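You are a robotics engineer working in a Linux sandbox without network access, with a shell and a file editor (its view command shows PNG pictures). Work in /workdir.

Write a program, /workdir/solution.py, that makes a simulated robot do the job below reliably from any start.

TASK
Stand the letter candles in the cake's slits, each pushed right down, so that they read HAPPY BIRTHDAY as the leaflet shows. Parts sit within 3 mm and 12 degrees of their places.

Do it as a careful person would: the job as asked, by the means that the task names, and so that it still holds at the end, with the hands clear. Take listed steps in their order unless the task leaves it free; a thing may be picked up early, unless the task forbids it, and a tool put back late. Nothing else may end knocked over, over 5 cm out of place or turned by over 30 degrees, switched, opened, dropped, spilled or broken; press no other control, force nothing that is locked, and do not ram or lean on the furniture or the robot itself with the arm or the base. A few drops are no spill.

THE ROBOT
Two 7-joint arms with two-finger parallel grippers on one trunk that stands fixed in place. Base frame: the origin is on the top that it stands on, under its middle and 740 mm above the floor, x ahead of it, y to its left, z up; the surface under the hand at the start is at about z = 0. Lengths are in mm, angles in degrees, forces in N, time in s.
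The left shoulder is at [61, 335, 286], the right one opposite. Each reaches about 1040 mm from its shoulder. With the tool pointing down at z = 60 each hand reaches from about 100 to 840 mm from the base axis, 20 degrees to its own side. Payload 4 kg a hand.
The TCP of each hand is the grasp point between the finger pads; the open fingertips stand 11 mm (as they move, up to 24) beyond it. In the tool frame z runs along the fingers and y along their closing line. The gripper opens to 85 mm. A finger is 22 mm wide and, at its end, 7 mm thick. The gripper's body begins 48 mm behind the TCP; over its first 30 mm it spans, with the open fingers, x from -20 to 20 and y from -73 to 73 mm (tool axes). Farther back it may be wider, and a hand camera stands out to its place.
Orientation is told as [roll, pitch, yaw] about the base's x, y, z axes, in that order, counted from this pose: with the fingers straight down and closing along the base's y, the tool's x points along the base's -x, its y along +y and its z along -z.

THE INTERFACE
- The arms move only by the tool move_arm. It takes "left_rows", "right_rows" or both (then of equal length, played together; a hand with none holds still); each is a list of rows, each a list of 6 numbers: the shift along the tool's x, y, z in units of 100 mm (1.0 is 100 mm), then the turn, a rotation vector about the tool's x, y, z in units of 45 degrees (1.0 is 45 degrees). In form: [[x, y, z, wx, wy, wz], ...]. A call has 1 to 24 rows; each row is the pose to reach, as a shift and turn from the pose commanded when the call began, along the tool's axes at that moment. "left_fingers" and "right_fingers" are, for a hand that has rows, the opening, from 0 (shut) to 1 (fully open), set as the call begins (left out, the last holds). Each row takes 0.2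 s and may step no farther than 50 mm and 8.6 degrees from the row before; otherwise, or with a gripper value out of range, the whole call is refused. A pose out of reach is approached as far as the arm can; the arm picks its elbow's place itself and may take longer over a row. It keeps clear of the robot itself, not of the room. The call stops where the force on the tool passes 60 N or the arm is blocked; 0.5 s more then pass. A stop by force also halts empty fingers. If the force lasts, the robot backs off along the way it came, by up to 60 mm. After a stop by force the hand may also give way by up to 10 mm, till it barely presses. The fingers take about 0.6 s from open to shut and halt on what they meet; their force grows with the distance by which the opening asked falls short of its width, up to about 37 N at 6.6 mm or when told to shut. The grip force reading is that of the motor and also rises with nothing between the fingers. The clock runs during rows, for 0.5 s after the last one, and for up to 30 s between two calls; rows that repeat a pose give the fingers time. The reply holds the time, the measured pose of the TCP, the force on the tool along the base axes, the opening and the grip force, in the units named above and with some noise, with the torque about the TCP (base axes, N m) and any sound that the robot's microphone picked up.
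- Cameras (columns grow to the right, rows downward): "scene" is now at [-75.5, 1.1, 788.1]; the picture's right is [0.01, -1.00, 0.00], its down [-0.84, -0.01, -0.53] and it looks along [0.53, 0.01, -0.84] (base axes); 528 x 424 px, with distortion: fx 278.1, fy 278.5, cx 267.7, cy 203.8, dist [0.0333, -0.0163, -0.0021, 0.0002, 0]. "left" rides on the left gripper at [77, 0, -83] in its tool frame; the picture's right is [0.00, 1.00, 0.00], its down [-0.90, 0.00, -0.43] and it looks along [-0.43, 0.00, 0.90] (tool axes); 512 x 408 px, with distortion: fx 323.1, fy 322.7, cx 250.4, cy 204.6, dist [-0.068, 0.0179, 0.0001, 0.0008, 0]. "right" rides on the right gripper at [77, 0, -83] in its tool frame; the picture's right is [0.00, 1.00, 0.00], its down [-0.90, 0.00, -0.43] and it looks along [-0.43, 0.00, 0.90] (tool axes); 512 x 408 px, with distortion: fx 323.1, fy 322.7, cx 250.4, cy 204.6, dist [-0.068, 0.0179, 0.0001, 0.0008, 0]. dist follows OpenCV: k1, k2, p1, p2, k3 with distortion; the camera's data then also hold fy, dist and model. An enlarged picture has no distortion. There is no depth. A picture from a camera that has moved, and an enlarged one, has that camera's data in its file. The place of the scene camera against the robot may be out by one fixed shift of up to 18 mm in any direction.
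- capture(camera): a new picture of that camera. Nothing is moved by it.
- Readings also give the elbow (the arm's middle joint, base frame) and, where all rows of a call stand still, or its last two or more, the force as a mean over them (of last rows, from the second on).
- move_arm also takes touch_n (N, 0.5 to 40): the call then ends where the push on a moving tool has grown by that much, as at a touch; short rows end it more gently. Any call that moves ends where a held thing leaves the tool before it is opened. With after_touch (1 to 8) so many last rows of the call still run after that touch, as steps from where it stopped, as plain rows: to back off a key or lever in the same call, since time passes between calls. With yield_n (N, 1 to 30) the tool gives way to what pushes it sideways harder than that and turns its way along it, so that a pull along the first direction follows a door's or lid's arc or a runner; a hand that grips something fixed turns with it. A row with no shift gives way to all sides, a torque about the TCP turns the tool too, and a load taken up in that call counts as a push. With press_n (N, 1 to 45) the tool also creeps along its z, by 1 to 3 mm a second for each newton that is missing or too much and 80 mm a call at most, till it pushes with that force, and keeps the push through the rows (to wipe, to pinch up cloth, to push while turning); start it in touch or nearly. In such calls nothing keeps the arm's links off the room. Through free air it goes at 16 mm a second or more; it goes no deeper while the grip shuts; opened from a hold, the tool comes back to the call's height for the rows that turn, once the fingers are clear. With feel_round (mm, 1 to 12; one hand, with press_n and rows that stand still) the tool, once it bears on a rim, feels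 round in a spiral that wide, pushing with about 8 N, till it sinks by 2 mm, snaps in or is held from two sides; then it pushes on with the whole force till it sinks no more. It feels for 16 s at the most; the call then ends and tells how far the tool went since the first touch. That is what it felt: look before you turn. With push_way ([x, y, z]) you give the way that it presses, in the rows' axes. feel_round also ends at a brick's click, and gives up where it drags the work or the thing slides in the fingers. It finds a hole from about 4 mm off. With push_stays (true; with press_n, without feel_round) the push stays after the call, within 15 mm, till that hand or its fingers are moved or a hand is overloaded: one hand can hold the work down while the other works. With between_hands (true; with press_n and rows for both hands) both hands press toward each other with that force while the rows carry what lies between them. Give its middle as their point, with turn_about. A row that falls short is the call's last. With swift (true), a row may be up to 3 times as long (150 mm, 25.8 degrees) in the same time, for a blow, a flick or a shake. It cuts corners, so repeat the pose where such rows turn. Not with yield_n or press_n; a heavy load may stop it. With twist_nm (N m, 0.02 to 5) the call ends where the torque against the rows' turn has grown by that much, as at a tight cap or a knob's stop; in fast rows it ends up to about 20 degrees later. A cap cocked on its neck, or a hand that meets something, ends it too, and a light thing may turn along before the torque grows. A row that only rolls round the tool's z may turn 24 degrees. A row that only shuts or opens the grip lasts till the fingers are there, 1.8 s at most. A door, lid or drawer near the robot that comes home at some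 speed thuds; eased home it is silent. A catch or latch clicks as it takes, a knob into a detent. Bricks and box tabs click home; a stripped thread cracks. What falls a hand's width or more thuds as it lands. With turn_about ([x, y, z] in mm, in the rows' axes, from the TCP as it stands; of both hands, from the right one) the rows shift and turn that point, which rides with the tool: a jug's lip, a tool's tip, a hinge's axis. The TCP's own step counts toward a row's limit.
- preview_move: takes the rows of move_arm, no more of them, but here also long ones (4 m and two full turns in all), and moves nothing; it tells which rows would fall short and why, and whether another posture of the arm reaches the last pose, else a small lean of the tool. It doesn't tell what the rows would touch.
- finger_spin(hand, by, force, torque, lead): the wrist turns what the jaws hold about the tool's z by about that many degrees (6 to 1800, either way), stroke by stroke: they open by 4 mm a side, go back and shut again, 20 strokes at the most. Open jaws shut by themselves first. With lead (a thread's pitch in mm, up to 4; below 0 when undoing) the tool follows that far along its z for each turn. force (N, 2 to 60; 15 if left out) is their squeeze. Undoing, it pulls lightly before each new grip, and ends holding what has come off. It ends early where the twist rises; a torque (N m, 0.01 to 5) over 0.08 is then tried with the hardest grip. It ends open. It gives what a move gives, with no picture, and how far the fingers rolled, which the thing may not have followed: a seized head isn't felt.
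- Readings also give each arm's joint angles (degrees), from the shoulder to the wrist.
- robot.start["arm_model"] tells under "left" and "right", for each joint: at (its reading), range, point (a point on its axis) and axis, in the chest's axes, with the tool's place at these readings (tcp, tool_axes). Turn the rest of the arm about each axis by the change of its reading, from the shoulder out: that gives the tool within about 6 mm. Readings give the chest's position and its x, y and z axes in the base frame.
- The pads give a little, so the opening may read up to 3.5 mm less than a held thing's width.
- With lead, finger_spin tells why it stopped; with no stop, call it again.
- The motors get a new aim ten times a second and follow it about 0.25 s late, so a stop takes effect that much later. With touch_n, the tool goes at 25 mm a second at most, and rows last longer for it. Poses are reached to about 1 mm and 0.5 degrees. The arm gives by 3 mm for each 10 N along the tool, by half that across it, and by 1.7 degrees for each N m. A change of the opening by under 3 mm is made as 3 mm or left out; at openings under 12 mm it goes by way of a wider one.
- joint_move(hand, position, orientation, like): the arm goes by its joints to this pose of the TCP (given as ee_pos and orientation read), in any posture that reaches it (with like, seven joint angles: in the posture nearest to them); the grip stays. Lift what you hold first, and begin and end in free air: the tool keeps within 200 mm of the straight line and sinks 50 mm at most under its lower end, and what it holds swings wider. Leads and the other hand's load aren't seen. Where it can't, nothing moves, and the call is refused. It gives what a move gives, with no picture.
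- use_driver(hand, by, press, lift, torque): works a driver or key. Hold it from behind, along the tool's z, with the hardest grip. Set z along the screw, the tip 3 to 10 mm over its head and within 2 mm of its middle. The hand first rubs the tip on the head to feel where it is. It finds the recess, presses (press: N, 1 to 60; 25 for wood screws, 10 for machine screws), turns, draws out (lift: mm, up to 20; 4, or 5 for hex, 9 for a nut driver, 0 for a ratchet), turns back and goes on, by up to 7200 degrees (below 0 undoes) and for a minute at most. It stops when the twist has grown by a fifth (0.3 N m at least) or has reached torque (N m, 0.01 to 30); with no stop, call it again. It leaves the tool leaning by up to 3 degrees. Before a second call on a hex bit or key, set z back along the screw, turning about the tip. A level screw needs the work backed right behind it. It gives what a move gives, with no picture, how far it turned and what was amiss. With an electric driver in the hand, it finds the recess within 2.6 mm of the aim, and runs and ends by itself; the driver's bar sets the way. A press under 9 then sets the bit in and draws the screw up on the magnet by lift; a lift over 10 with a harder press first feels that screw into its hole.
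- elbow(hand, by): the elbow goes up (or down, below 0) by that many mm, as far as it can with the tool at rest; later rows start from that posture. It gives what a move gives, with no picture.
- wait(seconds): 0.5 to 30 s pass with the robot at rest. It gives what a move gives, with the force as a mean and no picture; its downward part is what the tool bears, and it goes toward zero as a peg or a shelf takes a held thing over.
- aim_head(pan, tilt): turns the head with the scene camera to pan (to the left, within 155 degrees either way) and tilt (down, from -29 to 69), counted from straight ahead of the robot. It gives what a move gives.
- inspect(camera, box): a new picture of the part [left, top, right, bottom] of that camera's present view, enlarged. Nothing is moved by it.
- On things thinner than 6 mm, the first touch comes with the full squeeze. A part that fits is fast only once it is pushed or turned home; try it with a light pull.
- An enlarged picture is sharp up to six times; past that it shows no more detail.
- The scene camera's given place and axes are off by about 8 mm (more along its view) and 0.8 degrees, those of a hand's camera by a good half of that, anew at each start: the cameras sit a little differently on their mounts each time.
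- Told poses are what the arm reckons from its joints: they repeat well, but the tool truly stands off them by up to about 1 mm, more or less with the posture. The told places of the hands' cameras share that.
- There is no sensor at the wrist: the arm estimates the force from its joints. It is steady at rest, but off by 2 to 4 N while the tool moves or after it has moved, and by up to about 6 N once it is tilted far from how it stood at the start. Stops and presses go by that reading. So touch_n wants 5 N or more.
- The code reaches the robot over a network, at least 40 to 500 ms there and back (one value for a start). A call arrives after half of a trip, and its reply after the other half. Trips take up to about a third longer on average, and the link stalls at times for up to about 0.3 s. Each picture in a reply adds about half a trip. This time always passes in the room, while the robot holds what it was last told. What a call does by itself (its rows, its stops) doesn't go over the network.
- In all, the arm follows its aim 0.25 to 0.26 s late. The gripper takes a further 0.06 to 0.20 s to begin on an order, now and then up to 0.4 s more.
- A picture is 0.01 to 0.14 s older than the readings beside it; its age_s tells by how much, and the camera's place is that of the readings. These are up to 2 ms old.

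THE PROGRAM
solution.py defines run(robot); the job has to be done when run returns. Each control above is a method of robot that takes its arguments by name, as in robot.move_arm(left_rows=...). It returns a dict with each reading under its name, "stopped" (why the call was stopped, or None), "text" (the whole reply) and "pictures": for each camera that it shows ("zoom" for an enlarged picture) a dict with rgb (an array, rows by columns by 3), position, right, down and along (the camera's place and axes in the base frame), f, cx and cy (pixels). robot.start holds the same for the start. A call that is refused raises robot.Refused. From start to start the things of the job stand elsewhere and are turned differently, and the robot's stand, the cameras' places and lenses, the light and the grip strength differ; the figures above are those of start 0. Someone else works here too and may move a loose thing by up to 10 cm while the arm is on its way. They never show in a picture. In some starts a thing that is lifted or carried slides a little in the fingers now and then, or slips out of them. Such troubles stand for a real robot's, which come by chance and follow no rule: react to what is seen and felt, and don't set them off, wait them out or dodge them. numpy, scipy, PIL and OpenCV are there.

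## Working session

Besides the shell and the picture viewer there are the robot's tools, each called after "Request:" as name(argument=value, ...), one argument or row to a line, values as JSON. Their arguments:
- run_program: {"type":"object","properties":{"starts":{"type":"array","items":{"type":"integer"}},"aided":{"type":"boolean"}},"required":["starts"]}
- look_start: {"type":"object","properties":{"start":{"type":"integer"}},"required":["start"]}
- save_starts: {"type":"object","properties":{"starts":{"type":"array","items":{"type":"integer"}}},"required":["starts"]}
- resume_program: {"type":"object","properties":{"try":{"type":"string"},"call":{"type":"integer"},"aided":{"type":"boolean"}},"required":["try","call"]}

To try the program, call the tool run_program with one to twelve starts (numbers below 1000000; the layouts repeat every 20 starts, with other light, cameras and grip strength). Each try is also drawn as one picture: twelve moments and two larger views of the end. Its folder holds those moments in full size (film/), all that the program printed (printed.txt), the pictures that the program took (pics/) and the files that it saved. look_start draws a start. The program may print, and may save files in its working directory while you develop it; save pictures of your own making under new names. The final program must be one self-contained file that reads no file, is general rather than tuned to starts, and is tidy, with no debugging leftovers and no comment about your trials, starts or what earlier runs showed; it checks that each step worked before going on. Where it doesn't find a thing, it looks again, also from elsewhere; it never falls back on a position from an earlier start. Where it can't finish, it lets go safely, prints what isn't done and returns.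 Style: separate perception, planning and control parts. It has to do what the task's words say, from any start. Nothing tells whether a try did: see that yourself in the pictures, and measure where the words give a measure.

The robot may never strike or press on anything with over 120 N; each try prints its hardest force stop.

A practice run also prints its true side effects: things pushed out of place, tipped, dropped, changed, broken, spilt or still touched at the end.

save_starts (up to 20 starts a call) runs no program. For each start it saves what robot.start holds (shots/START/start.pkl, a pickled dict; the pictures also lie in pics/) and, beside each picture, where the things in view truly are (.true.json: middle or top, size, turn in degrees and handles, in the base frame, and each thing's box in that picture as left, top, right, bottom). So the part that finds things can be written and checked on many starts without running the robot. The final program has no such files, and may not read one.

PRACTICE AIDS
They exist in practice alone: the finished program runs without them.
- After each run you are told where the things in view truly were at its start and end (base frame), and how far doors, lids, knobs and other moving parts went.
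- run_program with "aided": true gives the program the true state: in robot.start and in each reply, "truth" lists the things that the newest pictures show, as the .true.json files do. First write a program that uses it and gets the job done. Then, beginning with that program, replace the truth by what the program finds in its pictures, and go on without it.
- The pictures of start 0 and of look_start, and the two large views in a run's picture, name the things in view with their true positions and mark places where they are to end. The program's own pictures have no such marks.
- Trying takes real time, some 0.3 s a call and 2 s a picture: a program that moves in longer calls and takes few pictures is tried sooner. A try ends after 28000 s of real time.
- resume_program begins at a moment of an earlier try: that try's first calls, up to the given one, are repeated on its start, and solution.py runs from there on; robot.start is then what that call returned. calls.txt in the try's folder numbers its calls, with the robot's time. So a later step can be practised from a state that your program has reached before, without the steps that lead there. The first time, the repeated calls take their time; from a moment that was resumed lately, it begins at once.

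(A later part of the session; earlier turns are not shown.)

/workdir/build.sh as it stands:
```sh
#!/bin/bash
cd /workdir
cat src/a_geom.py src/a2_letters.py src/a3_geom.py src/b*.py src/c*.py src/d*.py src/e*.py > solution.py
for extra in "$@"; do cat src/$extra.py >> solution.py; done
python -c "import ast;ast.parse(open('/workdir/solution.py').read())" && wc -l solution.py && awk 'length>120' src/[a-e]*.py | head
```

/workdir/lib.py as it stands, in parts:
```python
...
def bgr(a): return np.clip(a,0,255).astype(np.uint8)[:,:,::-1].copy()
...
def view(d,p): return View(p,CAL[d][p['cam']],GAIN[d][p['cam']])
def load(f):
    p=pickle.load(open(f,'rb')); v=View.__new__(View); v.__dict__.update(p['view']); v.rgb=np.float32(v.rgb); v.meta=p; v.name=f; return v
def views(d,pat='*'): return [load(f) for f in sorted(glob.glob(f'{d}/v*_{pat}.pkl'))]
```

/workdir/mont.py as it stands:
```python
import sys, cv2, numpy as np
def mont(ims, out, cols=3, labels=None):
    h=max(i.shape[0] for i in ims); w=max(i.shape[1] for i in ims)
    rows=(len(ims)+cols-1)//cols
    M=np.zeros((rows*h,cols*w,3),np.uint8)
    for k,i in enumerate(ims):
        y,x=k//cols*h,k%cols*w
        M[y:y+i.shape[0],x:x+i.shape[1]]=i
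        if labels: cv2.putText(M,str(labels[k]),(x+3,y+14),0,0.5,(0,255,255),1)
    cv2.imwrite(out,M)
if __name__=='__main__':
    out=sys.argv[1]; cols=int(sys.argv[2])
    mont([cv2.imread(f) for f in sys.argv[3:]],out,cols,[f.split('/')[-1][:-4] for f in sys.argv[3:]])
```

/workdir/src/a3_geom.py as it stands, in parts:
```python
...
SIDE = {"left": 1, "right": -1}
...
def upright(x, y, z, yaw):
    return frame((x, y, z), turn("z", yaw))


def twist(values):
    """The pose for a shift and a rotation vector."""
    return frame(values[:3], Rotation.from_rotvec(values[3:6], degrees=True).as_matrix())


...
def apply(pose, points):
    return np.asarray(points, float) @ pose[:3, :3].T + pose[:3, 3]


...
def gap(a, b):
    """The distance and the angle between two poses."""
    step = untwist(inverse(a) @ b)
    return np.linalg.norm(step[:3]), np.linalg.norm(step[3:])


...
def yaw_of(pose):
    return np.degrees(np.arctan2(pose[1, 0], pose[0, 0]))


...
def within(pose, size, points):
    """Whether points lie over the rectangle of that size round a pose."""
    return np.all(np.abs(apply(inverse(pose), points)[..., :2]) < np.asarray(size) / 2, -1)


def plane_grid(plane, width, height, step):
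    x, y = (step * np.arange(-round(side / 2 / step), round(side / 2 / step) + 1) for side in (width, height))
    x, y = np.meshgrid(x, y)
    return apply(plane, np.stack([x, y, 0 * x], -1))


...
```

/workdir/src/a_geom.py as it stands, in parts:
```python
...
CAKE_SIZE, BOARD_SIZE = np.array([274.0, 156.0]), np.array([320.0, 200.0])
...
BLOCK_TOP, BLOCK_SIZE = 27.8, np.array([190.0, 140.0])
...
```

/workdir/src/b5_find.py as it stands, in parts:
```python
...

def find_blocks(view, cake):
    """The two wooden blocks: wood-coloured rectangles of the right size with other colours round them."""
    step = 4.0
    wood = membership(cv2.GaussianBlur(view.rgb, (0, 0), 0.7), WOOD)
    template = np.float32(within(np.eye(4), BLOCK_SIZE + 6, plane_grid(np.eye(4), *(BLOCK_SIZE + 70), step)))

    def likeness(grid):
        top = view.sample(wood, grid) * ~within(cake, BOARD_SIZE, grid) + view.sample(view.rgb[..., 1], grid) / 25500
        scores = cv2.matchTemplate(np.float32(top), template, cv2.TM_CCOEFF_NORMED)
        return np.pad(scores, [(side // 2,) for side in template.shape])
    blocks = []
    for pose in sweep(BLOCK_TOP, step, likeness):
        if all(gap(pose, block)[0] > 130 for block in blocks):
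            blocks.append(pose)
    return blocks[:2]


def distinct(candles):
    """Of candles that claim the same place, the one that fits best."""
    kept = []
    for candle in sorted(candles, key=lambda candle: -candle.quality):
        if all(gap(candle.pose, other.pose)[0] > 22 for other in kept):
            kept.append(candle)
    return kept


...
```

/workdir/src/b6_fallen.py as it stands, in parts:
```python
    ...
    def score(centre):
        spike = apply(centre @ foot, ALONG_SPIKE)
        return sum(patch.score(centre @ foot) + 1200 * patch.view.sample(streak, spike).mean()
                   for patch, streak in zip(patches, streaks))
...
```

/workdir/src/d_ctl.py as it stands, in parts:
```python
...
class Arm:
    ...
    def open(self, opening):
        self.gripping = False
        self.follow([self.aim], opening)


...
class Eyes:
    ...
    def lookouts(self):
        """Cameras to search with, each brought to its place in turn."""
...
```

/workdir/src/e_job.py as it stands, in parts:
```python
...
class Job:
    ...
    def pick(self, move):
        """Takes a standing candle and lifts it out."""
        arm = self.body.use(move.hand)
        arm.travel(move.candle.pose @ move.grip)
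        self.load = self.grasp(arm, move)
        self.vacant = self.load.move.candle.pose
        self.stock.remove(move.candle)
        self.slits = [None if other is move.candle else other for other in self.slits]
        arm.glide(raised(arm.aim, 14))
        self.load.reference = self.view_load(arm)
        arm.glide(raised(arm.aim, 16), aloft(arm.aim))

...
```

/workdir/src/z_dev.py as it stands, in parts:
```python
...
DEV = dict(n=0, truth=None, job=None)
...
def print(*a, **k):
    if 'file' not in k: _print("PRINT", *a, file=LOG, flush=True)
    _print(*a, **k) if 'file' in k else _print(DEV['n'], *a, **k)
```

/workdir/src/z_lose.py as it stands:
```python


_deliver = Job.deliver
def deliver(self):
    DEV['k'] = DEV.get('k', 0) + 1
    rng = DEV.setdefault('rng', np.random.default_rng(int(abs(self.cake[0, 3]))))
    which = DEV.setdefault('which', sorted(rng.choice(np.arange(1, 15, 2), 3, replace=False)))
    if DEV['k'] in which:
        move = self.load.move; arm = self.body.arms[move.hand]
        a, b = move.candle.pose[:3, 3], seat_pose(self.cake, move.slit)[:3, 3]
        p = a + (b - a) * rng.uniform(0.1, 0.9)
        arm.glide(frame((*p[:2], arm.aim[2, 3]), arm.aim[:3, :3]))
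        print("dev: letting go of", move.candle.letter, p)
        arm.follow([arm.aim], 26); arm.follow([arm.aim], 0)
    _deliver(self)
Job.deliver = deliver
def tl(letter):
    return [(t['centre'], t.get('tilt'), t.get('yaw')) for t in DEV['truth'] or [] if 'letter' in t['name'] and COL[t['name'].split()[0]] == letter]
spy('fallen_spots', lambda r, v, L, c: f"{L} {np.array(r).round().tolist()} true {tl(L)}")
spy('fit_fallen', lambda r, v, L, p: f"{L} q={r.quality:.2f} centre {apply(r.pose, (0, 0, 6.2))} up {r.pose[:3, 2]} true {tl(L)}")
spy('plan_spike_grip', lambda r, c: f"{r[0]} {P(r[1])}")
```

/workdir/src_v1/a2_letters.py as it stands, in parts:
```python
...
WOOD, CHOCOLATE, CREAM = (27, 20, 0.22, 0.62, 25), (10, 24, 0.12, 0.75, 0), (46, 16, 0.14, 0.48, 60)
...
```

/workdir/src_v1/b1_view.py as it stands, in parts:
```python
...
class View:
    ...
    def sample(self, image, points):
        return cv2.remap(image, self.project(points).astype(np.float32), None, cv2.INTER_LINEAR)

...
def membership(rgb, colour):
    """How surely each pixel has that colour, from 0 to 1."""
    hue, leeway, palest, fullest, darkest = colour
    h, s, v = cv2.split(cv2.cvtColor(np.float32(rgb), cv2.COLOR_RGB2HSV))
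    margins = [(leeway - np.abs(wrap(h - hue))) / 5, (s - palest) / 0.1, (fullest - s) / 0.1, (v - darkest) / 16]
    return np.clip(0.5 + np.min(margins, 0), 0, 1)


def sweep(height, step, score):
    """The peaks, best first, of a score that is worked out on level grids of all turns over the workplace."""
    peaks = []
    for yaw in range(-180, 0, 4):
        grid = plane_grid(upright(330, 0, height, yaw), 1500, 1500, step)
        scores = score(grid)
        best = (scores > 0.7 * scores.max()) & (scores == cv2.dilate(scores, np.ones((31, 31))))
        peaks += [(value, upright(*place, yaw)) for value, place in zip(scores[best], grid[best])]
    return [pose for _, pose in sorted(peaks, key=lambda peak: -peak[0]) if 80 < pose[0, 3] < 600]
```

```bash
cd /workdir && cat > t36.py <<'EOF'
from lib import *
import re
V=[v for v in views('runs/017_start0','survey') if len(v.meta['args'])==0]
print([(v.name[-15:],v.meta['cam']) for v in V])
sel=[v for v in V if v.meta['cam']!='scene'][:6]+[V[0]]
ims=[]
for v in sel:
    w=membership(cv2.GaussianBlur(v.rgb,(0,0),0.7),WOOD)
    ims+= [cv2.resize(bgr(v.rgb),(400,320)), cv2.resize(bgr(np.dstack([w*255]*3)),(400,320))]
ims+=[ims[0]*0]*2
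cv2.imwrite('my/lookouts.png',np.vstack([np.hstack(ims[i:i+4]) for i in range(0,16,4)]))
EOF
python t36.py
```

```text
[('v050_survey.pkl', 'scene'), ('v117_survey.pkl', 'scene'), ('v139_survey.pkl', 'scene'), ('v161_survey.pkl', 'scene'), ('v165_survey.pkl', 'left'), ('v169_survey.pkl', 'left'), ('v173_survey.pkl', 'left'), ('v178_survey.pkl', 'right'), ('v182_survey.pkl', 'right'), ('v186_survey.pkl', 'right'), ('v209_survey.pkl', 'scene'), ('v213_survey.pkl', 'left'), ('v217_survey.pkl', 'left'), ('v221_survey.pkl', 'left'), ('v226_survey.pkl', 'right'), ('v230_survey.pkl', 'right'), ('v234_survey.pkl', 'right'), ('v294_survey.pkl', 'scene'), ('v332_survey.pkl', 'scene'), ('v344_survey.pkl', 'scene'), ('v360_survey.pkl', 'scene'), ('v382_survey.pkl', 'scene'), ('v394_survey.pkl', 'scene'), ('v398_survey.pkl', 'left'), ('v402_survey.pkl', 'left'), ('v406_survey.pkl', 'left'), ('v411_survey.pkl', 'right'), ('v415_survey.pkl', 'right'), ('v419_survey.pkl', 'right'), ('v439_survey.pkl', 'scene'), ('v459_survey.pkl', 'scene'), ('v470_survey.pkl', 'scene'), ('v474_survey.pkl', 'left'), ('v478_survey.pkl', 'left'), ('v482_survey.pkl', 'left'), ('v487_survey.pkl', 'right'), ('v491_survey.pkl', 'right'), ('v495_survey.pkl', 'right')]
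```

View /workdir/my/lookouts.png

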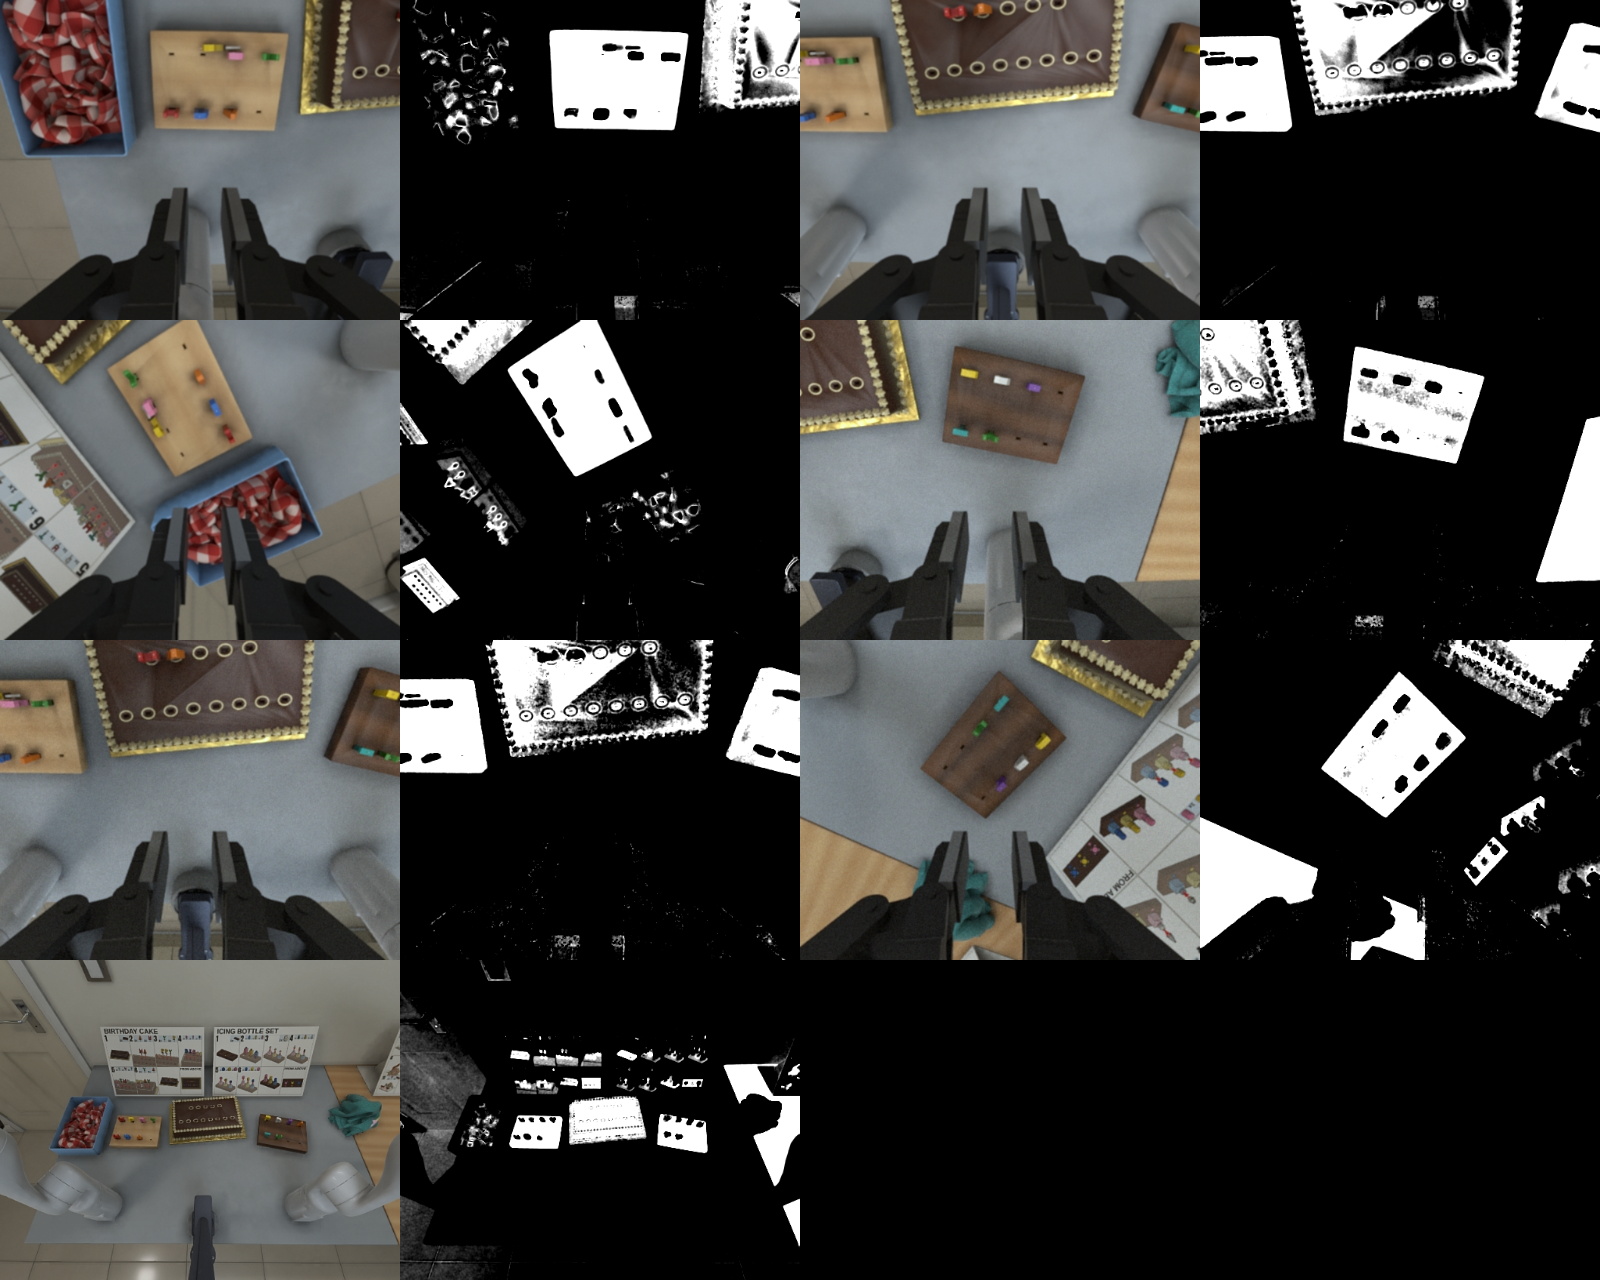

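```bash
cd /workdir && cp -r src src_v2 && python - <<'EOF'
p='src/b5_find.py'; s=open(p).read()
a=s.index('def find_blocks'); b=s.index('def distinct')
new='''def find_blocks(view, cake):
    """What may be the wooden blocks, best first: wood-coloured rectangles with other colours round them."""
    step = 4.0
    wood = membership(cv2.GaussianBlur(view.rgb, (0, 0), 0.7), WOOD)
    inner = within(np.eye(4), BLOCK_SIZE + 6, plane_grid(np.eye(4), *(BLOCK_SIZE + 70), step))
    contrast = inner / np.sum(inner) - ~inner / np.sum(~inner)
    blocks = []
    for pose in sweep(BLOCK_TOP, step, lambda grid: cv2.filter2D(
            view.sample(wood, grid) * ~within(cake, BOARD_SIZE, grid), -1, contrast)):
        if all(gap(pose, block)[0] > 130 for block in blocks):
            blocks.append(pose)
    return blocks[:4]


'''
open(p,'w').write(s[:a]+new+s[b:])
EOF
cat > t37.py <<'EOF'
from lib import *
import re,time
for d in sorted(glob.glob('runs/01[2-7]_*')):
    log=open(d+'/log.txt').read()
    m=re.search(r'find_blocks \(([-\d.]+),([-\d.]+),27.8 y([-\d.]+)\) \(([-\d.]+),([-\d.]+),27.8 y([-\d.]+)\)',log); B=np.array(m.groups(),float).reshape(2,3)
    m=re.findall(r'calibrate .*\(([-\d.]+),([-\d.]+),62.5 y([-\d.]+)\)',log)[-1]; cake=upright(float(m[0]),float(m[1]),62.5,float(m[2]))
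    for v in views(d,'survey'):
        if v.meta['args']: continue
        t=time.time(); bl=find_blocks(v,cake); t=time.time()-t
        out=[]
        for b in bl:
            k=np.argmin(np.hypot(*(B[:,:2]-b[:2,3]).T)); e=np.hypot(*(B[k,:2]-b[:2,3]))
            out.append(f"B{k}:{e:.0f}/{(yaw_of(b)-B[k,2]+90)%180-90:.0f}" if e<40 else f"({b[0,3]:.0f},{b[1,3]:.0f})")
        print(d[5:],v.name[-15:-11],v.meta['cam'],' '.join(out),f"{t:.1f}s")
EOF
python t37.py
```

```text
012_start108 v044 scene B0:2/4 B1:0/0 (533,-726) (99,-863) 0.7s
012_start109 v049 scene B0:0/-0 B1:0/0 (577,-725) (147,-952) 0.7s
012_start110 v044 scene B0:0/0 B1:0/-0 (533,-726) (86,-822) 0.7s
012_start111 v048 scene B0:0/0 (569,-771) B1:0/-0 (100,-904) 0.7s
012_start111 v163 scene B0:3/-4 (569,-771) B1:0/-0 (117,-948) 0.7s
012_start112 v048 scene B0:0/0 B1:0/0 (572,-674) 0.7s
012_start113 v046 scene B0:0/0 B1:0/0 (526,-624) (341,-816) 0.7s
012_start114 v046 scene B0:0/0 B1:0/0 (599,-706) (439,-931) 0.7s
012_start117 v050 scene B0:0/0 B1:0/0 (263,-623) (459,-820) 0.7s
013_start200 v051 scene B0:0/0 B1:0/0 (438,-855) (265,-656) 0.7s
013_start201 v048 scene B0:0/0 B1:0/0 (263,-628) (431,-767) 0.7s
013_start202 v049 scene B0:0/0 B1:0/0 (588,-729) (433,-869) 0.7s
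013_start202 v165 scene B1:4/0 B0:0/0 (588,-729) (433,-869) 0.7s
013_start203 v045 scene B0:0/0 B1:0/0 (526,-624) 0.7s
013_start215 v047 scene B0:0/0 B1:0/0 (528,-671) 0.7s
013_start216 v049 scene B0:0/0 B1:0/0 (261,-636) (429,-796) 0.7s
013_start218 v047 scene B0:0/0 B1:0/0 (598,-745) (89,-731) 0.7s
013_start219 v044 scene B0:0/-0 (521,-767) B1:0/-0 (90,-736) 0.7s
014_start201 v048 scene B0:0/0 B1:0/0 (263,-628) (429,-771) 0.7s
014_start203 v045 scene B0:0/0 B1:0/0 (522,-628) 0.7s
014_start219 v044 scene B0:0/-0 (525,-767) B1:0/-0 (90,-736) 0.7s
015_start0 v050 scene B0:0/0 B1:0/0 (419,-833) (261,-653) 0.7s
015_start1 v049 scene B0:0/0 B1:0/0 (266,-636) (475,-841) 0.7s
015_start2 v049 scene B0:0/-0 B1:0/0 (599,-706) (426,-866) 0.7s
016_start13 v046 scene B0:0/0 B1:0/0 (526,-624) 0.8s
016_start4 v051 scene B0:0/0 B1:0/0 (422,-834) (264,-653) 0.7s
016_start6 v050 scene B0:0/0 B1:0/0 (264,-615) (429,-771) 0.8s
016_start9 v049 scene B0:0/-0 B1:0/0 (577,-725) (155,-969) 0.8s
017_start0 v050 scene B0:0/0 B1:0/0 (419,-833) (261,-653) 0.8s
017_start0 v117 scene B0:4/0 B1:0/0 (419,-833) (261,-653) 0.7s
017_start0 v139 scene B0:4/0 B1:0/0 (419,-833) (261,-653) 0.7s
017_start0 v161 scene B0:4/0 B1:0/0 (419,-833) (261,-653) 0.7s
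017_start0 v165 left B0:6/0 0.7s
017_start0 v169 left (330,234) 0.7s
017_start0 v173 left B0:5/4 0.7s
017_start0 v178 right B1:4/0 (86,-640) 0.7s
017_start0 v182 right B0:17/-4 (319,-284) 0.8s
017_start0 v186 right B1:2/-4 (183,-684) (579,-704) 0.7s
017_start0 v209 scene B0:4/0 B1:0/0 (419,-833) (260,-655) 0.7s
017_start0 v213 left B0:6/0 0.7s
017_start0 v217 left (330,234) 0.7s
017_start0 v221 left B0:5/4 0.7s
017_start0 v226 right B1:4/0 (83,-646) 0.7s
017_start0 v230 right B0:17/-4 (319,-284) 0.8s
017_start0 v234 right B1:2/-4 (212,-666) (583,-708) 0.7s
017_start0 v294 scene B1:4/0 B0:6/0 (419,-833) (260,-655) 0.8s
017_start0 v332 scene B1:4/0 B0:6/0 (419,-833) (261,-653) 0.8s
017_start0 v344 scene B1:4/0 B0:6/0 (419,-833) (261,-653) 0.8s
017_start0 v360 scene B1:4/0 B0:6/0 (419,-833) (261,-653) 0.8s
017_start0 v382 scene B1:4/0 B0:6/0 (419,-833) (261,-653) 0.8s
017_start0 v394 scene B1:4/0 B0:6/0 (419,-833) (261,-653) 0.8s
017_start0 v398 left B0:9/0 0.8s
017_start0 v402 left (335,236) (336,-228) 0.8s
017_start0 v406 left B0:9/4 0.7s
017_start0 v411 right B1:2/-4 (86,-640) 0.7s
017_start0 v415 right B0:19/-4 B1:40/-88 0.8s
017_start0 v419 right B1:0/0 (210,-668) 0.7s
017_start0 v439 scene B1:4/0 B0:6/0 (419,-833) (261,-653) 0.7s
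017_start0 v459 scene B1:4/0 B0:6/0 (419,-833) (261,-653) 0.7s
017_start0 v470 scene B1:4/0 B0:6/0 (419,-833) (261,-653) 0.8s
017_start0 v474 left B0:13/4 0.7s
017_start0 v478 left B0:18/4 (336,-228) 0.8s
017_start0 v482 left B0:8/0 0.7s
017_start0 v487 right B1:2/-4 (86,-640) 0.7s
017_start0 v491 right (332,229) (340,-272) 0.8s
017_start0 v495 right B1:0/0 (214,-668) (583,-704) 0.7s
```

```bash
cd /workdir && grep -h "find_cake" runs/01[2-4]_*/log.txt | awk '{print $1, $3}' | grep -v "@[0-9] \|@[0-3][0-9] " | sed 's/.*,//' | sort -n | uniq -c | sort -k2 -n | tr '\n' ';' ; echo; cat > t38.py <<'EOF'
from lib import *
import re
ims=[]
for d in ['runs/017_start0']:
    for v in views(d,'view_load'):
        ims.append(cv2.putText(cv2.resize(bgr(v.rgb),(260,260)),v.name[-18:-14],(5,20),0,0.6,(255,255,255),1))
ims+=[ims[0]*0]*(-len(ims)%6)
cv2.imwrite('my/loads.png',np.vstack([np.hstack(ims[i:i+6]) for i in range(0,len(ims),6)]))
EOF
python t38.py
```

```text
      2 39.0;      2 39.3;      1 47.8;      2 48.2;      1 48.3;      1 48.4;      1 48.6;      2 50.4;      2 51.2;      1 51.6;      1 51.7;      2 52.0;      1 52.6;      1 53.0;      1 54.9;      1 55.0;      1 55.5;      1 56.4;      2 57.6;      1 57.8;      1 57.9;      1 58.0;      1 58.2;      1 58.4;      1 58.5;      1 58.8;      1 59.2;      1 59.5;      1 59.6;      1 60.2;      4 60.4;      1 60.5;      1 60.7;      1 60.9;      2 61.2;      1 61.5;      1 61.6;      1 61.9;      1 62.1;      4 62.2;      7 62.3;      6 62.4;     24 62.5;     13 62.6;      8 62.7;      5 62.8;      2 62.9;      3 63.0;      4 63.1;      4 63.2;      4 63.3;      1 63.4;      1 63.5;      3 63.6;      1 63.8;      3 64.0;      1 64.2;      1 64.5;      1 64.7;      1 64.9;      1 65.1;      3 65.2;      1 65.3;      3 65.4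;      1 65.5;      1 65.7;      1 65.8;      2 65.9;      3 67.0;      2 67.3;      1 67.5;      1 67.9;      1 69.9;      1 72.4;      1 72.5;      1 72.6;      1 72.8;      1 73.0;      1 73.1;      1 73.3;      1 73.4;      1 74.5;      1 75.6;
```

View /workdir/my/loads.png

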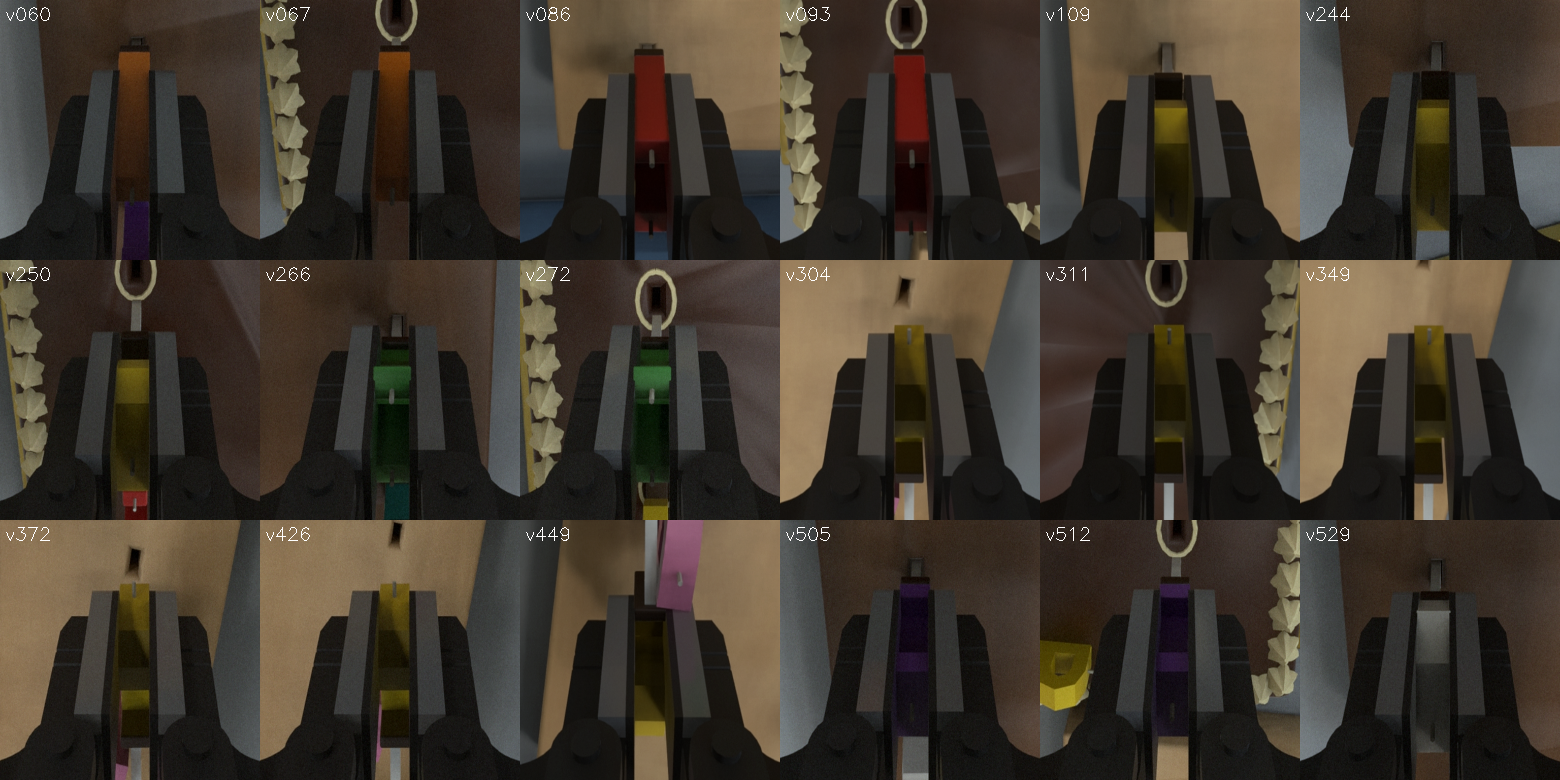

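```bash
cd /workdir && for d in runs/01[1-4]_*; do echo -n "$d: "; grep -h measure_slide $d/log.txt | python -c "
import sys,re,numpy as np
o=[]
for l in sys.stdin:
    v=[np.array(x.split(),float) for x in re.findall(r'\[([^\]]*)\]',l)]
    if np.linalg.norm(v[0])>0.9 or (len(v)>1 and np.linalg.norm(v[1])>2): o.append(l.split()[2]+str([x.tolist() for x in v]))
print(o)"; done; cat t33.py | head -40; python - <<'EOF'
import pickle,glob,numpy as np
for d in sorted(glob.glob('/workdir/runs/01[56]_*')):
    f=sorted(glob.glob(d+'/v*_run.pkl'))
    if not f: continue
    t=pickle.load(open(f[0],'rb'))['truth']
    print(d[-10:],[(x['name'].split()[0],x['centre'],x['tilt']) for x in t if 'letter' in x['name'] and x['tilt']>5], [x['centre'] for x in t if 'cake' in x['name']])
EOF
```

```text
runs/011_start1: []
runs/011_start3: ['H[[-1.4, -0.0, 0.1], [-1.1, -0.5, 0.1]]']
runs/011_start36: ['R[[0.7, 0.0, -0.7], [0.2, -0.0, -1.3]]', 'Y[[0.2, 0.0, -0.1], [-1.0, -0.1, -2.6]]', 'Y[[0.0, 0.0, -0.0], [-0.8, -0.8, -2.4]]', 'A[[1.3, 0.0, -1.0], [0.6, 0.3, -0.9]]']
runs/011_start5: ['A[[-1.1, -0.0, 0.6], [-1.0, -0.3, -0.2]]']
runs/012_start108: []
runs/012_start109: []
runs/012_start110: []
runs/012_start111: []
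runs/012_start112: ['B[[-0.9, 0.0, -0.5], [0.1, -0.8, -1.0]]']
runs/012_start113: []
runs/012_start114: []
runs/012_start117: []
runs/013_start200: []
runs/013_start201: []
runs/013_start202: []
runs/013_start203: ['Y[[-1.2, -0.0, 0.3]]', 'A[[-1.0, 0.0, -0.1]]']
runs/013_start215: []
runs/013_start216: []
runs/013_start218: ['I[[-0.8, -0.0, 0.6]]']
runs/013_start219: []
runs/014_start201: ['B[[-0.9, 0.0, -1.1], [-0.1, -0.2, -1.7]]', 'D[[0.8, 0.0, -0.5], [0.1, -0.0, -2.2]]']
runs/014_start203: ['P[[0.4, 0.0, -0.1], [0.1, 0.0, -3.1]]', 'D[[-1.2, -0.0, 0.8], [-0.6, -0.4, -1.0]]', 'H[[-1.2, -0.0, 0.1], [-0.1, -0.0, 0.3]]']
runs/014_start219: []
from lib import *
ims=[]
for d in sorted(glob.glob('runs/015_*')):
    ims+=[cv2.resize(bgr(v.rgb),(220,220)) for v in views(d,'mid')]
mont(ims,'my/m.png',6); print(len(ims))
015_start0 [('red', [436.0, 278.0, 16.0], 120), ('yellow', [414.0, 173.0, 24.0], 144), ('pink', [367.0, 152.0, 41.0], 136), ('green', [544.0, -66.0, 23.0], 143), ('blue', [366.0, 153.0, 21.0], 63), ('orange', [468.0, -11.0, 70.0], 94), ('white', [429.0, -48.0, 68.0], 90), ('purple', [354.0, -142.0, 72.0], 90), ('teal', [391.0, -32.0, 68.0], 90)] [[407.0, -11.0, 34.0]]
015_start1 [('red', [345.0, 176.0, 11.0], 90), ('pink', [402.0, 144.0, 7.0], 96), ('green', [366.0, 183.0, 4.0], 90), ('blue', [391.0, 185.0, 11.0], 90), ('yellow', [325.0, -85.0, 15.0], 109), ('white', [265.0, 56.0, 75.0], 90), ('purple', [445.0, -228.0, 4.0], 90), ('orange', [318.0, -207.0, 32.0], 90), ('teal', [314.0, -19.0, 68.0], 90)] [[314.0, 20.0, 34.0]]
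015_start2 [('red', [404.0, 103.0, 8.0], 98), ('yellow', [343.0, 115.0, 22.0], 35), ('pink', [352.0, 217.0, 39.0], 90), ('green', [362.0, -85.0, 68.0], 90), ('blue', [327.0, 179.0, 39.0], 90), ('orange', [358.0, 67.0, 72.0], 90), ('white', [398.0, -359.0, 32.0], 90), ('purple', [346.0, -280.0, 18.0], 116), ('teal', [233.0, -39.0, 7.0], 76)] [[354.0, -64.0, 34.0]]
16_start13 [('red', [320.0, 214.0, 4.0], 90), ('pink', [272.0, 185.0, 11.0], 91), ('green', [287.0, 69.0, 68.0], 90), ('blue', [242.0, 198.0, 4.0], 90), ('yellow', [326.0, -72.0, 74.0], 90), ('white', [249.0, -145.0, 25.0], 20), ('purple', [280.0, -46.0, 68.0], 90), ('orange', [312.0, -12.0, 74.0], 106), ('teal', [341.0, 50.0, 69.0], 82)] [[296.0, 13.0, 34.0]]
016_start4 [('red', [432.0, 295.0, 11.0], 90), ('yellow', [365.0, 221.0, 32.0], 90), ('pink', [252.0, 113.0, 4.0], 90), ('green', [557.0, -36.0, 4.0], 90), ('blue', [370.0, 161.0, 16.0], 54), ('orange', [416.0, 172.0, 4.0], 90), ('white', [415.0, -177.0, 7.0], 75), ('purple', [458.0, -305.0, 4.0], 90), ('teal', [280.0, -85.0, 4.0], 90)] [[413.0, -2.0, 34.0]]
016_start6 [('red', [392.0, 146.0, 71.0], 91), ('pink', [339.0, 297.0, 39.0], 90), ('green', [403.0, 114.0, 71.0], 83), ('blue', [320.0, 261.0, 39.0], 90), ('yellow', [395.0, 38.0, 74.0], 90), ('white', [368.0, -164.0, 8.0], 77), ('purple', [405.0, -176.0, 4.0], 90), ('orange', [426.0, 91.0, 68.0], 90), ('teal', [352.0, -1.0, 68.0], 90)] [[373.0, 21.0, 34.0]]
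```

```bash
cd /workdir && python - <<'EOF'
p='src/b1_view.py'; s=open(p).read()
s=s.replace('''        scores = score(grid)
''','''        scores = score(grid) * within(WORKPLACE, WORKPLACE_SIZE, grid)
''').replace('''grid = plane_grid(upright(330, 0, height, yaw), 1500, 1500, step)''','''grid = plane_grid(WORKPLACE @ upright(0, 0, height, yaw), 1500, 1500, step)''').replace('''key=lambda peak: -peak[0]) if 80 < pose[0, 3] < 600]''','''key=lambda peak: -peak[0])]''')
open(p,'w').write(s)
p='src/a3_geom.py'; s=open(p).read()
s=s.replace('''def twist(values):''','''WORKPLACE, WORKPLACE_SIZE = upright(340, 0, 0, 0), (520, 1240)  # the part of the table that is searched


def twist(values):''')
open(p,'w').write(s)
p='src/z_lose.py'; s=open(p).read()
s=s.replace('''        p = a + (b - a) * rng.uniform(0.1, 0.9)
''','''        p = apply(self.cake, (rng.uniform(-90, 90), -25, 0)) if DEV['k'] < 7 else np.array([rng.uniform(150, 190), SIDE[move.hand] * rng.uniform(100, 200), 0]) if OPEN else a + (b - a) * rng.uniform(0.1, 0.9)
''').replace('_deliver = Job','OPEN = True\n_deliver = Job').replace("sorted(rng.choice(np.arange(1, 15, 2), 3, replace=False))","[1, 3, 5]")
open(p,'w').write(s)
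EOF
python t37.py | awk '{print $1,$2,$3,$4,$5,$6,$7}' | head -40; ./build.sh z_dev z_lose
```

```text
012_start108 v044 scene B0:2/4 B1:2/0 0.8s 
012_start109 v049 scene B0:4/-0 B1:2/0 0.8s 
012_start110 v044 scene B0:2/0 B1:2/-0 0.8s 
012_start111 v048 scene B0:2/0 B1:2/-0 0.8s 
012_start111 v163 scene B0:4/-4 B1:2/4 0.9s 
012_start112 v048 scene B1:2/0 B0:2/0 0.9s 
012_start113 v046 scene B0:2/0 B1:2/4 (528,-620) 0.9s
012_start114 v046 scene B0:2/0 B1:2/0 0.9s 
012_start117 v050 scene B0:2/0 B1:2/0 (261,-620) (600,-619)
013_start200 v051 scene B0:2/0 B1:3/0 (272,-618) 0.9s
013_start201 v048 scene B0:3/0 B1:2/0 (261,-620) (600,-619)
013_start202 v049 scene B0:2/0 B1:3/-4 0.9s 
013_start202 v165 scene B1:2/0 B0:2/0 0.9s 
013_start203 v045 scene B0:2/0 B1:3/0 (528,-620) 0.8s
013_start215 v047 scene B0:4/0 B1:1/4 0.9s 
013_start216 v049 scene B0:2/0 B1:3/0 (256,-620) (600,-619)
013_start218 v047 scene B0:2/0 B1:2/0 0.9s 
013_start219 v044 scene B0:2/-0 B1:2/-0 0.9s 
014_start201 v048 scene B0:3/0 B1:2/0 (252,-618) (600,-619)
014_start203 v045 scene B0:2/0 B1:2/0 (528,-620) 0.9s
014_start219 v044 scene B0:2/-0 B1:2/-0 0.8s 
015_start0 v050 scene B0:4/0 B1:3/0 (261,-620) 0.8s
015_start1 v049 scene B1:2/0 B0:3/0 (249,-618) (600,-619)
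015_start2 v049 scene B0:4/-0 B1:2/0 0.8s 
016_start13 v046 scene B0:2/0 B1:2/0 (528,-620) 0.8s
016_start4 v051 scene B0:2/0 B1:3/0 (266,-619) 0.8s
016_start6 v050 scene B0:3/0 B1:2/0 (263,-616) (600,-619)
016_start9 v049 scene B0:2/-0 B1:2/0 0.8s 
017_start0 v050 scene B0:4/0 B1:3/0 (261,-620) 0.8s
017_start0 v117 scene B0:4/0 B1:3/0 (261,-620) 0.9s
017_start0 v139 scene B0:4/0 B1:3/0 (261,-620) 0.8s
017_start0 v161 scene B0:4/0 B1:3/0 (261,-620) 0.8s
017_start0 v165 left B0:5/0 0.8s  
017_start0 v169 left B0:12/4 0.8s  
017_start0 v173 left B0:7/4 0.8s  
017_start0 v178 right B1:5/-4 (110,-620) 0.9s 
017_start0 v182 right (325,236) (340,-272) 0.9s 
017_start0 v186 right B1:3/0 (210,-619) 0.9s 
017_start0 v209 scene B0:4/0 B1:3/0 (261,-620) 0.9s
017_start0 v213 left B0:5/0 0.9s  
1413 solution.py
```

Request:
run_program(
  starts=[2],
  aided=true,
)

```text
start 2: the program ran to its end; ended at 1250 s after 663 calls; force stops 0; side effects: none; picture: runs/018_start2/film.png
truly, at the start (base frame, mm): birthday cake middle [354.0, -64.0, 34.0], turned -99.0 degrees; red letter candle middle [376.0, 292.0, 34.0], turned -94.0 degrees; yellow letter candle middle [373.0, 248.0, 34.0], turned -94.0 degrees; pink letter candle middle [369.0, 203.0, 34.0], turned -94.0 degrees; green letter candle middle [366.0, 160.0, 34.0], turned -94.0 degrees; red letter candle middle [296.0, 298.0, 34.0], turned -94.0 degrees; blue letter candle middle [293.0, 254.0, 34.0], turned -94.0 degrees; orange letter candle middle [290.0, 210.0, 34.0], turned -94.0 degrees; yellow letter candle middle [381.0, -333.0, 34.0], turned -92.0 degrees; white letter candle middle [379.0, -378.0, 34.0], turned -92.0 degrees; purple letter candle middle [378.0, -421.0, 34.0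], turned -92.0 degrees; orange letter candle middle [376.0, -465.0, 34.0], turned -92.0 degrees; teal letter candle middle [301.0, -330.0, 34.0], turned -92.0 degrees; green letter candle middle [299.0, -374.0, 34.0], turned -92.0 degrees; icing leaflet middle [637.0, -303.0, 133.0], turned -90.0 degrees; candle leaflet middle [622.0, 165.0, 133.0], turned -91.0 degrees
truly, at the end (base frame, mm): birthday cake middle [354.0, -64.0, 34.0], turned -99.0 degrees; red letter candle middle [347.0, -112.0, 68.0], turned -104.0 degrees; yellow letter candle middle [381.0, -99.0, 70.0], turned -99.0 degrees; pink letter candle middle [330.0, -16.0, 70.0], turned -99.0 degrees; green letter candle middle [376.0, -128.0, 70.0], turned 81.0 degrees; red letter candle middle [320.0, 28.0, 69.0], turned -88.0 degrees; blue letter candle middle [339.0, 44.0, 70.0], turned -99.0 degrees; orange letter candle middle [311.0, -133.0, 70.0], turned -99.0 degrees; yellow letter candle middle [386.0, -69.0, 70.0], turned -99.0 degrees; white letter candle middle [316.0, -104.0, 70.0], turned -99.0 degrees; purple letter candle middle [334.0, 15.0, 70.0], turned -99.0 degrees; orange letter candle middle [390.0, -40.0, 70.0], turned -99.0 degrees; teal letter candle middle [325.0, -44.0, 70.0], turned -99.0 degrees; green letter candle middle [306.0, -163.0, 70.0], turned -99.0 degrees; teal t-shirt middle [429.0, -705.0, 35.0], its own corners (two of the hem, then the upper outer ends) [[510.0, -709.0, 2.0], [434.0, -728.0, 1.0], [413.0, -606.0, 1.0], [490.0, -778.0, 3.0]], the middle of its top edge [337.0, -652.0, 2.0], 17% lying open; red tea towel middle [367.0, 446.0, 23.0], its own corners [[250.0, 516.0, 35.0], [275.0, 364.0, 53.0], [469.0, 374.0, 39.0], [486.0, 511.0, 16.0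]], 21% lying open
, 89.99999999999997], 'like': [23.1467919126019, 8.412405777171585, -0.0, 126.87401326116574, -65.23324006799149, 45.7290487126016, -64.61802496625936]}
93 REFUSED joint_move it found no way there; nothing moved {'hand': 'right', 'position': [320.00000000000006, -5.684341886080802e-14, 259.99999999999983], 'orientation': [1.90833280887811e-14, -44.99999999999998, 89.99999999999997], 'like': [23.1467919126019, 8.412405777171585, -0.0, 126.87401326116574, -65.23324006799149, 45.7290487126016, -64.61802496625936]}
98 Looking again: the right arm finds no way.
126 REFUSED joint_move it found no way there; nothing moved {'hand': 'right', 'position': [320.00000000000006, -5.684341886080802e-14, 259.99999999999983], 'orientation': [1.90833280887811e-14, -44.99999999999998, 89.99999999999997], 'like': [23.1467919126019, 8.412405777171585, -0.0, 126.87401326116574, -65.23324006799149, 45.7290487126016, -64.61802496625936]}
128 REFUSED joint_move it found no way there; nothing moved {'hand': 'right', 'position': [320.00000000000006, -5.684341886080802e-14, 259.99999999999983], 'orientation': [1.90833280887811e-14, -44.99999999999998, 89.99999999999997], 'like': [23.1467919126019, 8.412405777171585, -0.0, 126.87401326116574, -65.23324006799149, 45.7290487126016, -64.61802496625936]}
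133 Looking again: the right arm finds no way.
161 REFUSED joint_move it found no way there; nothing moved {'hand': 'right', 'position': [320.00000000000006, -5.684341886080802e-14, 259.99999999999983], 'orientation': [1.90833280887811e-14, -44.99999999999998, 89.99999999999997], 'like': [23.1467919126019, 8.412405777171585, -0.0, 126.87401326116574, -65.23324006799149, 45.7290487126016, -64.61802496625936]}
163 REFUSED joint_move it found no way there; nothing moved {'hand': 'right', 'position': [320.00000000000006, -5.684341886080802e-14, 259.99999999999983], 'orientation': [1.90833280887811e-14, -44.99999999999998, 89.99999999999997], 'like': [23.1467919126019, 8.412405777171585, -0.0, 126.87401326116574, -65.23324006799149, 45.7290487126016, -64.61802496625936]}
168 Looking again: the right arm finds no way.
210 dev: letting go of H [341.7  19.5  62.5]
212 Looking again: the candle is not in the fingers.
272 dev: letting go of Y [ 322.5 -102.3   62.5]
274 Looking again: the candle is not in the fingers.
588 dev: insertion took 15 calls [-4.4  0.  22.2]
588 Looking again: the I didn't enter its slit.
631 dev: insertion took 11 calls [3.1 0.1 3. ]
663 Not done: H (slit 1), H (slit 10).
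```

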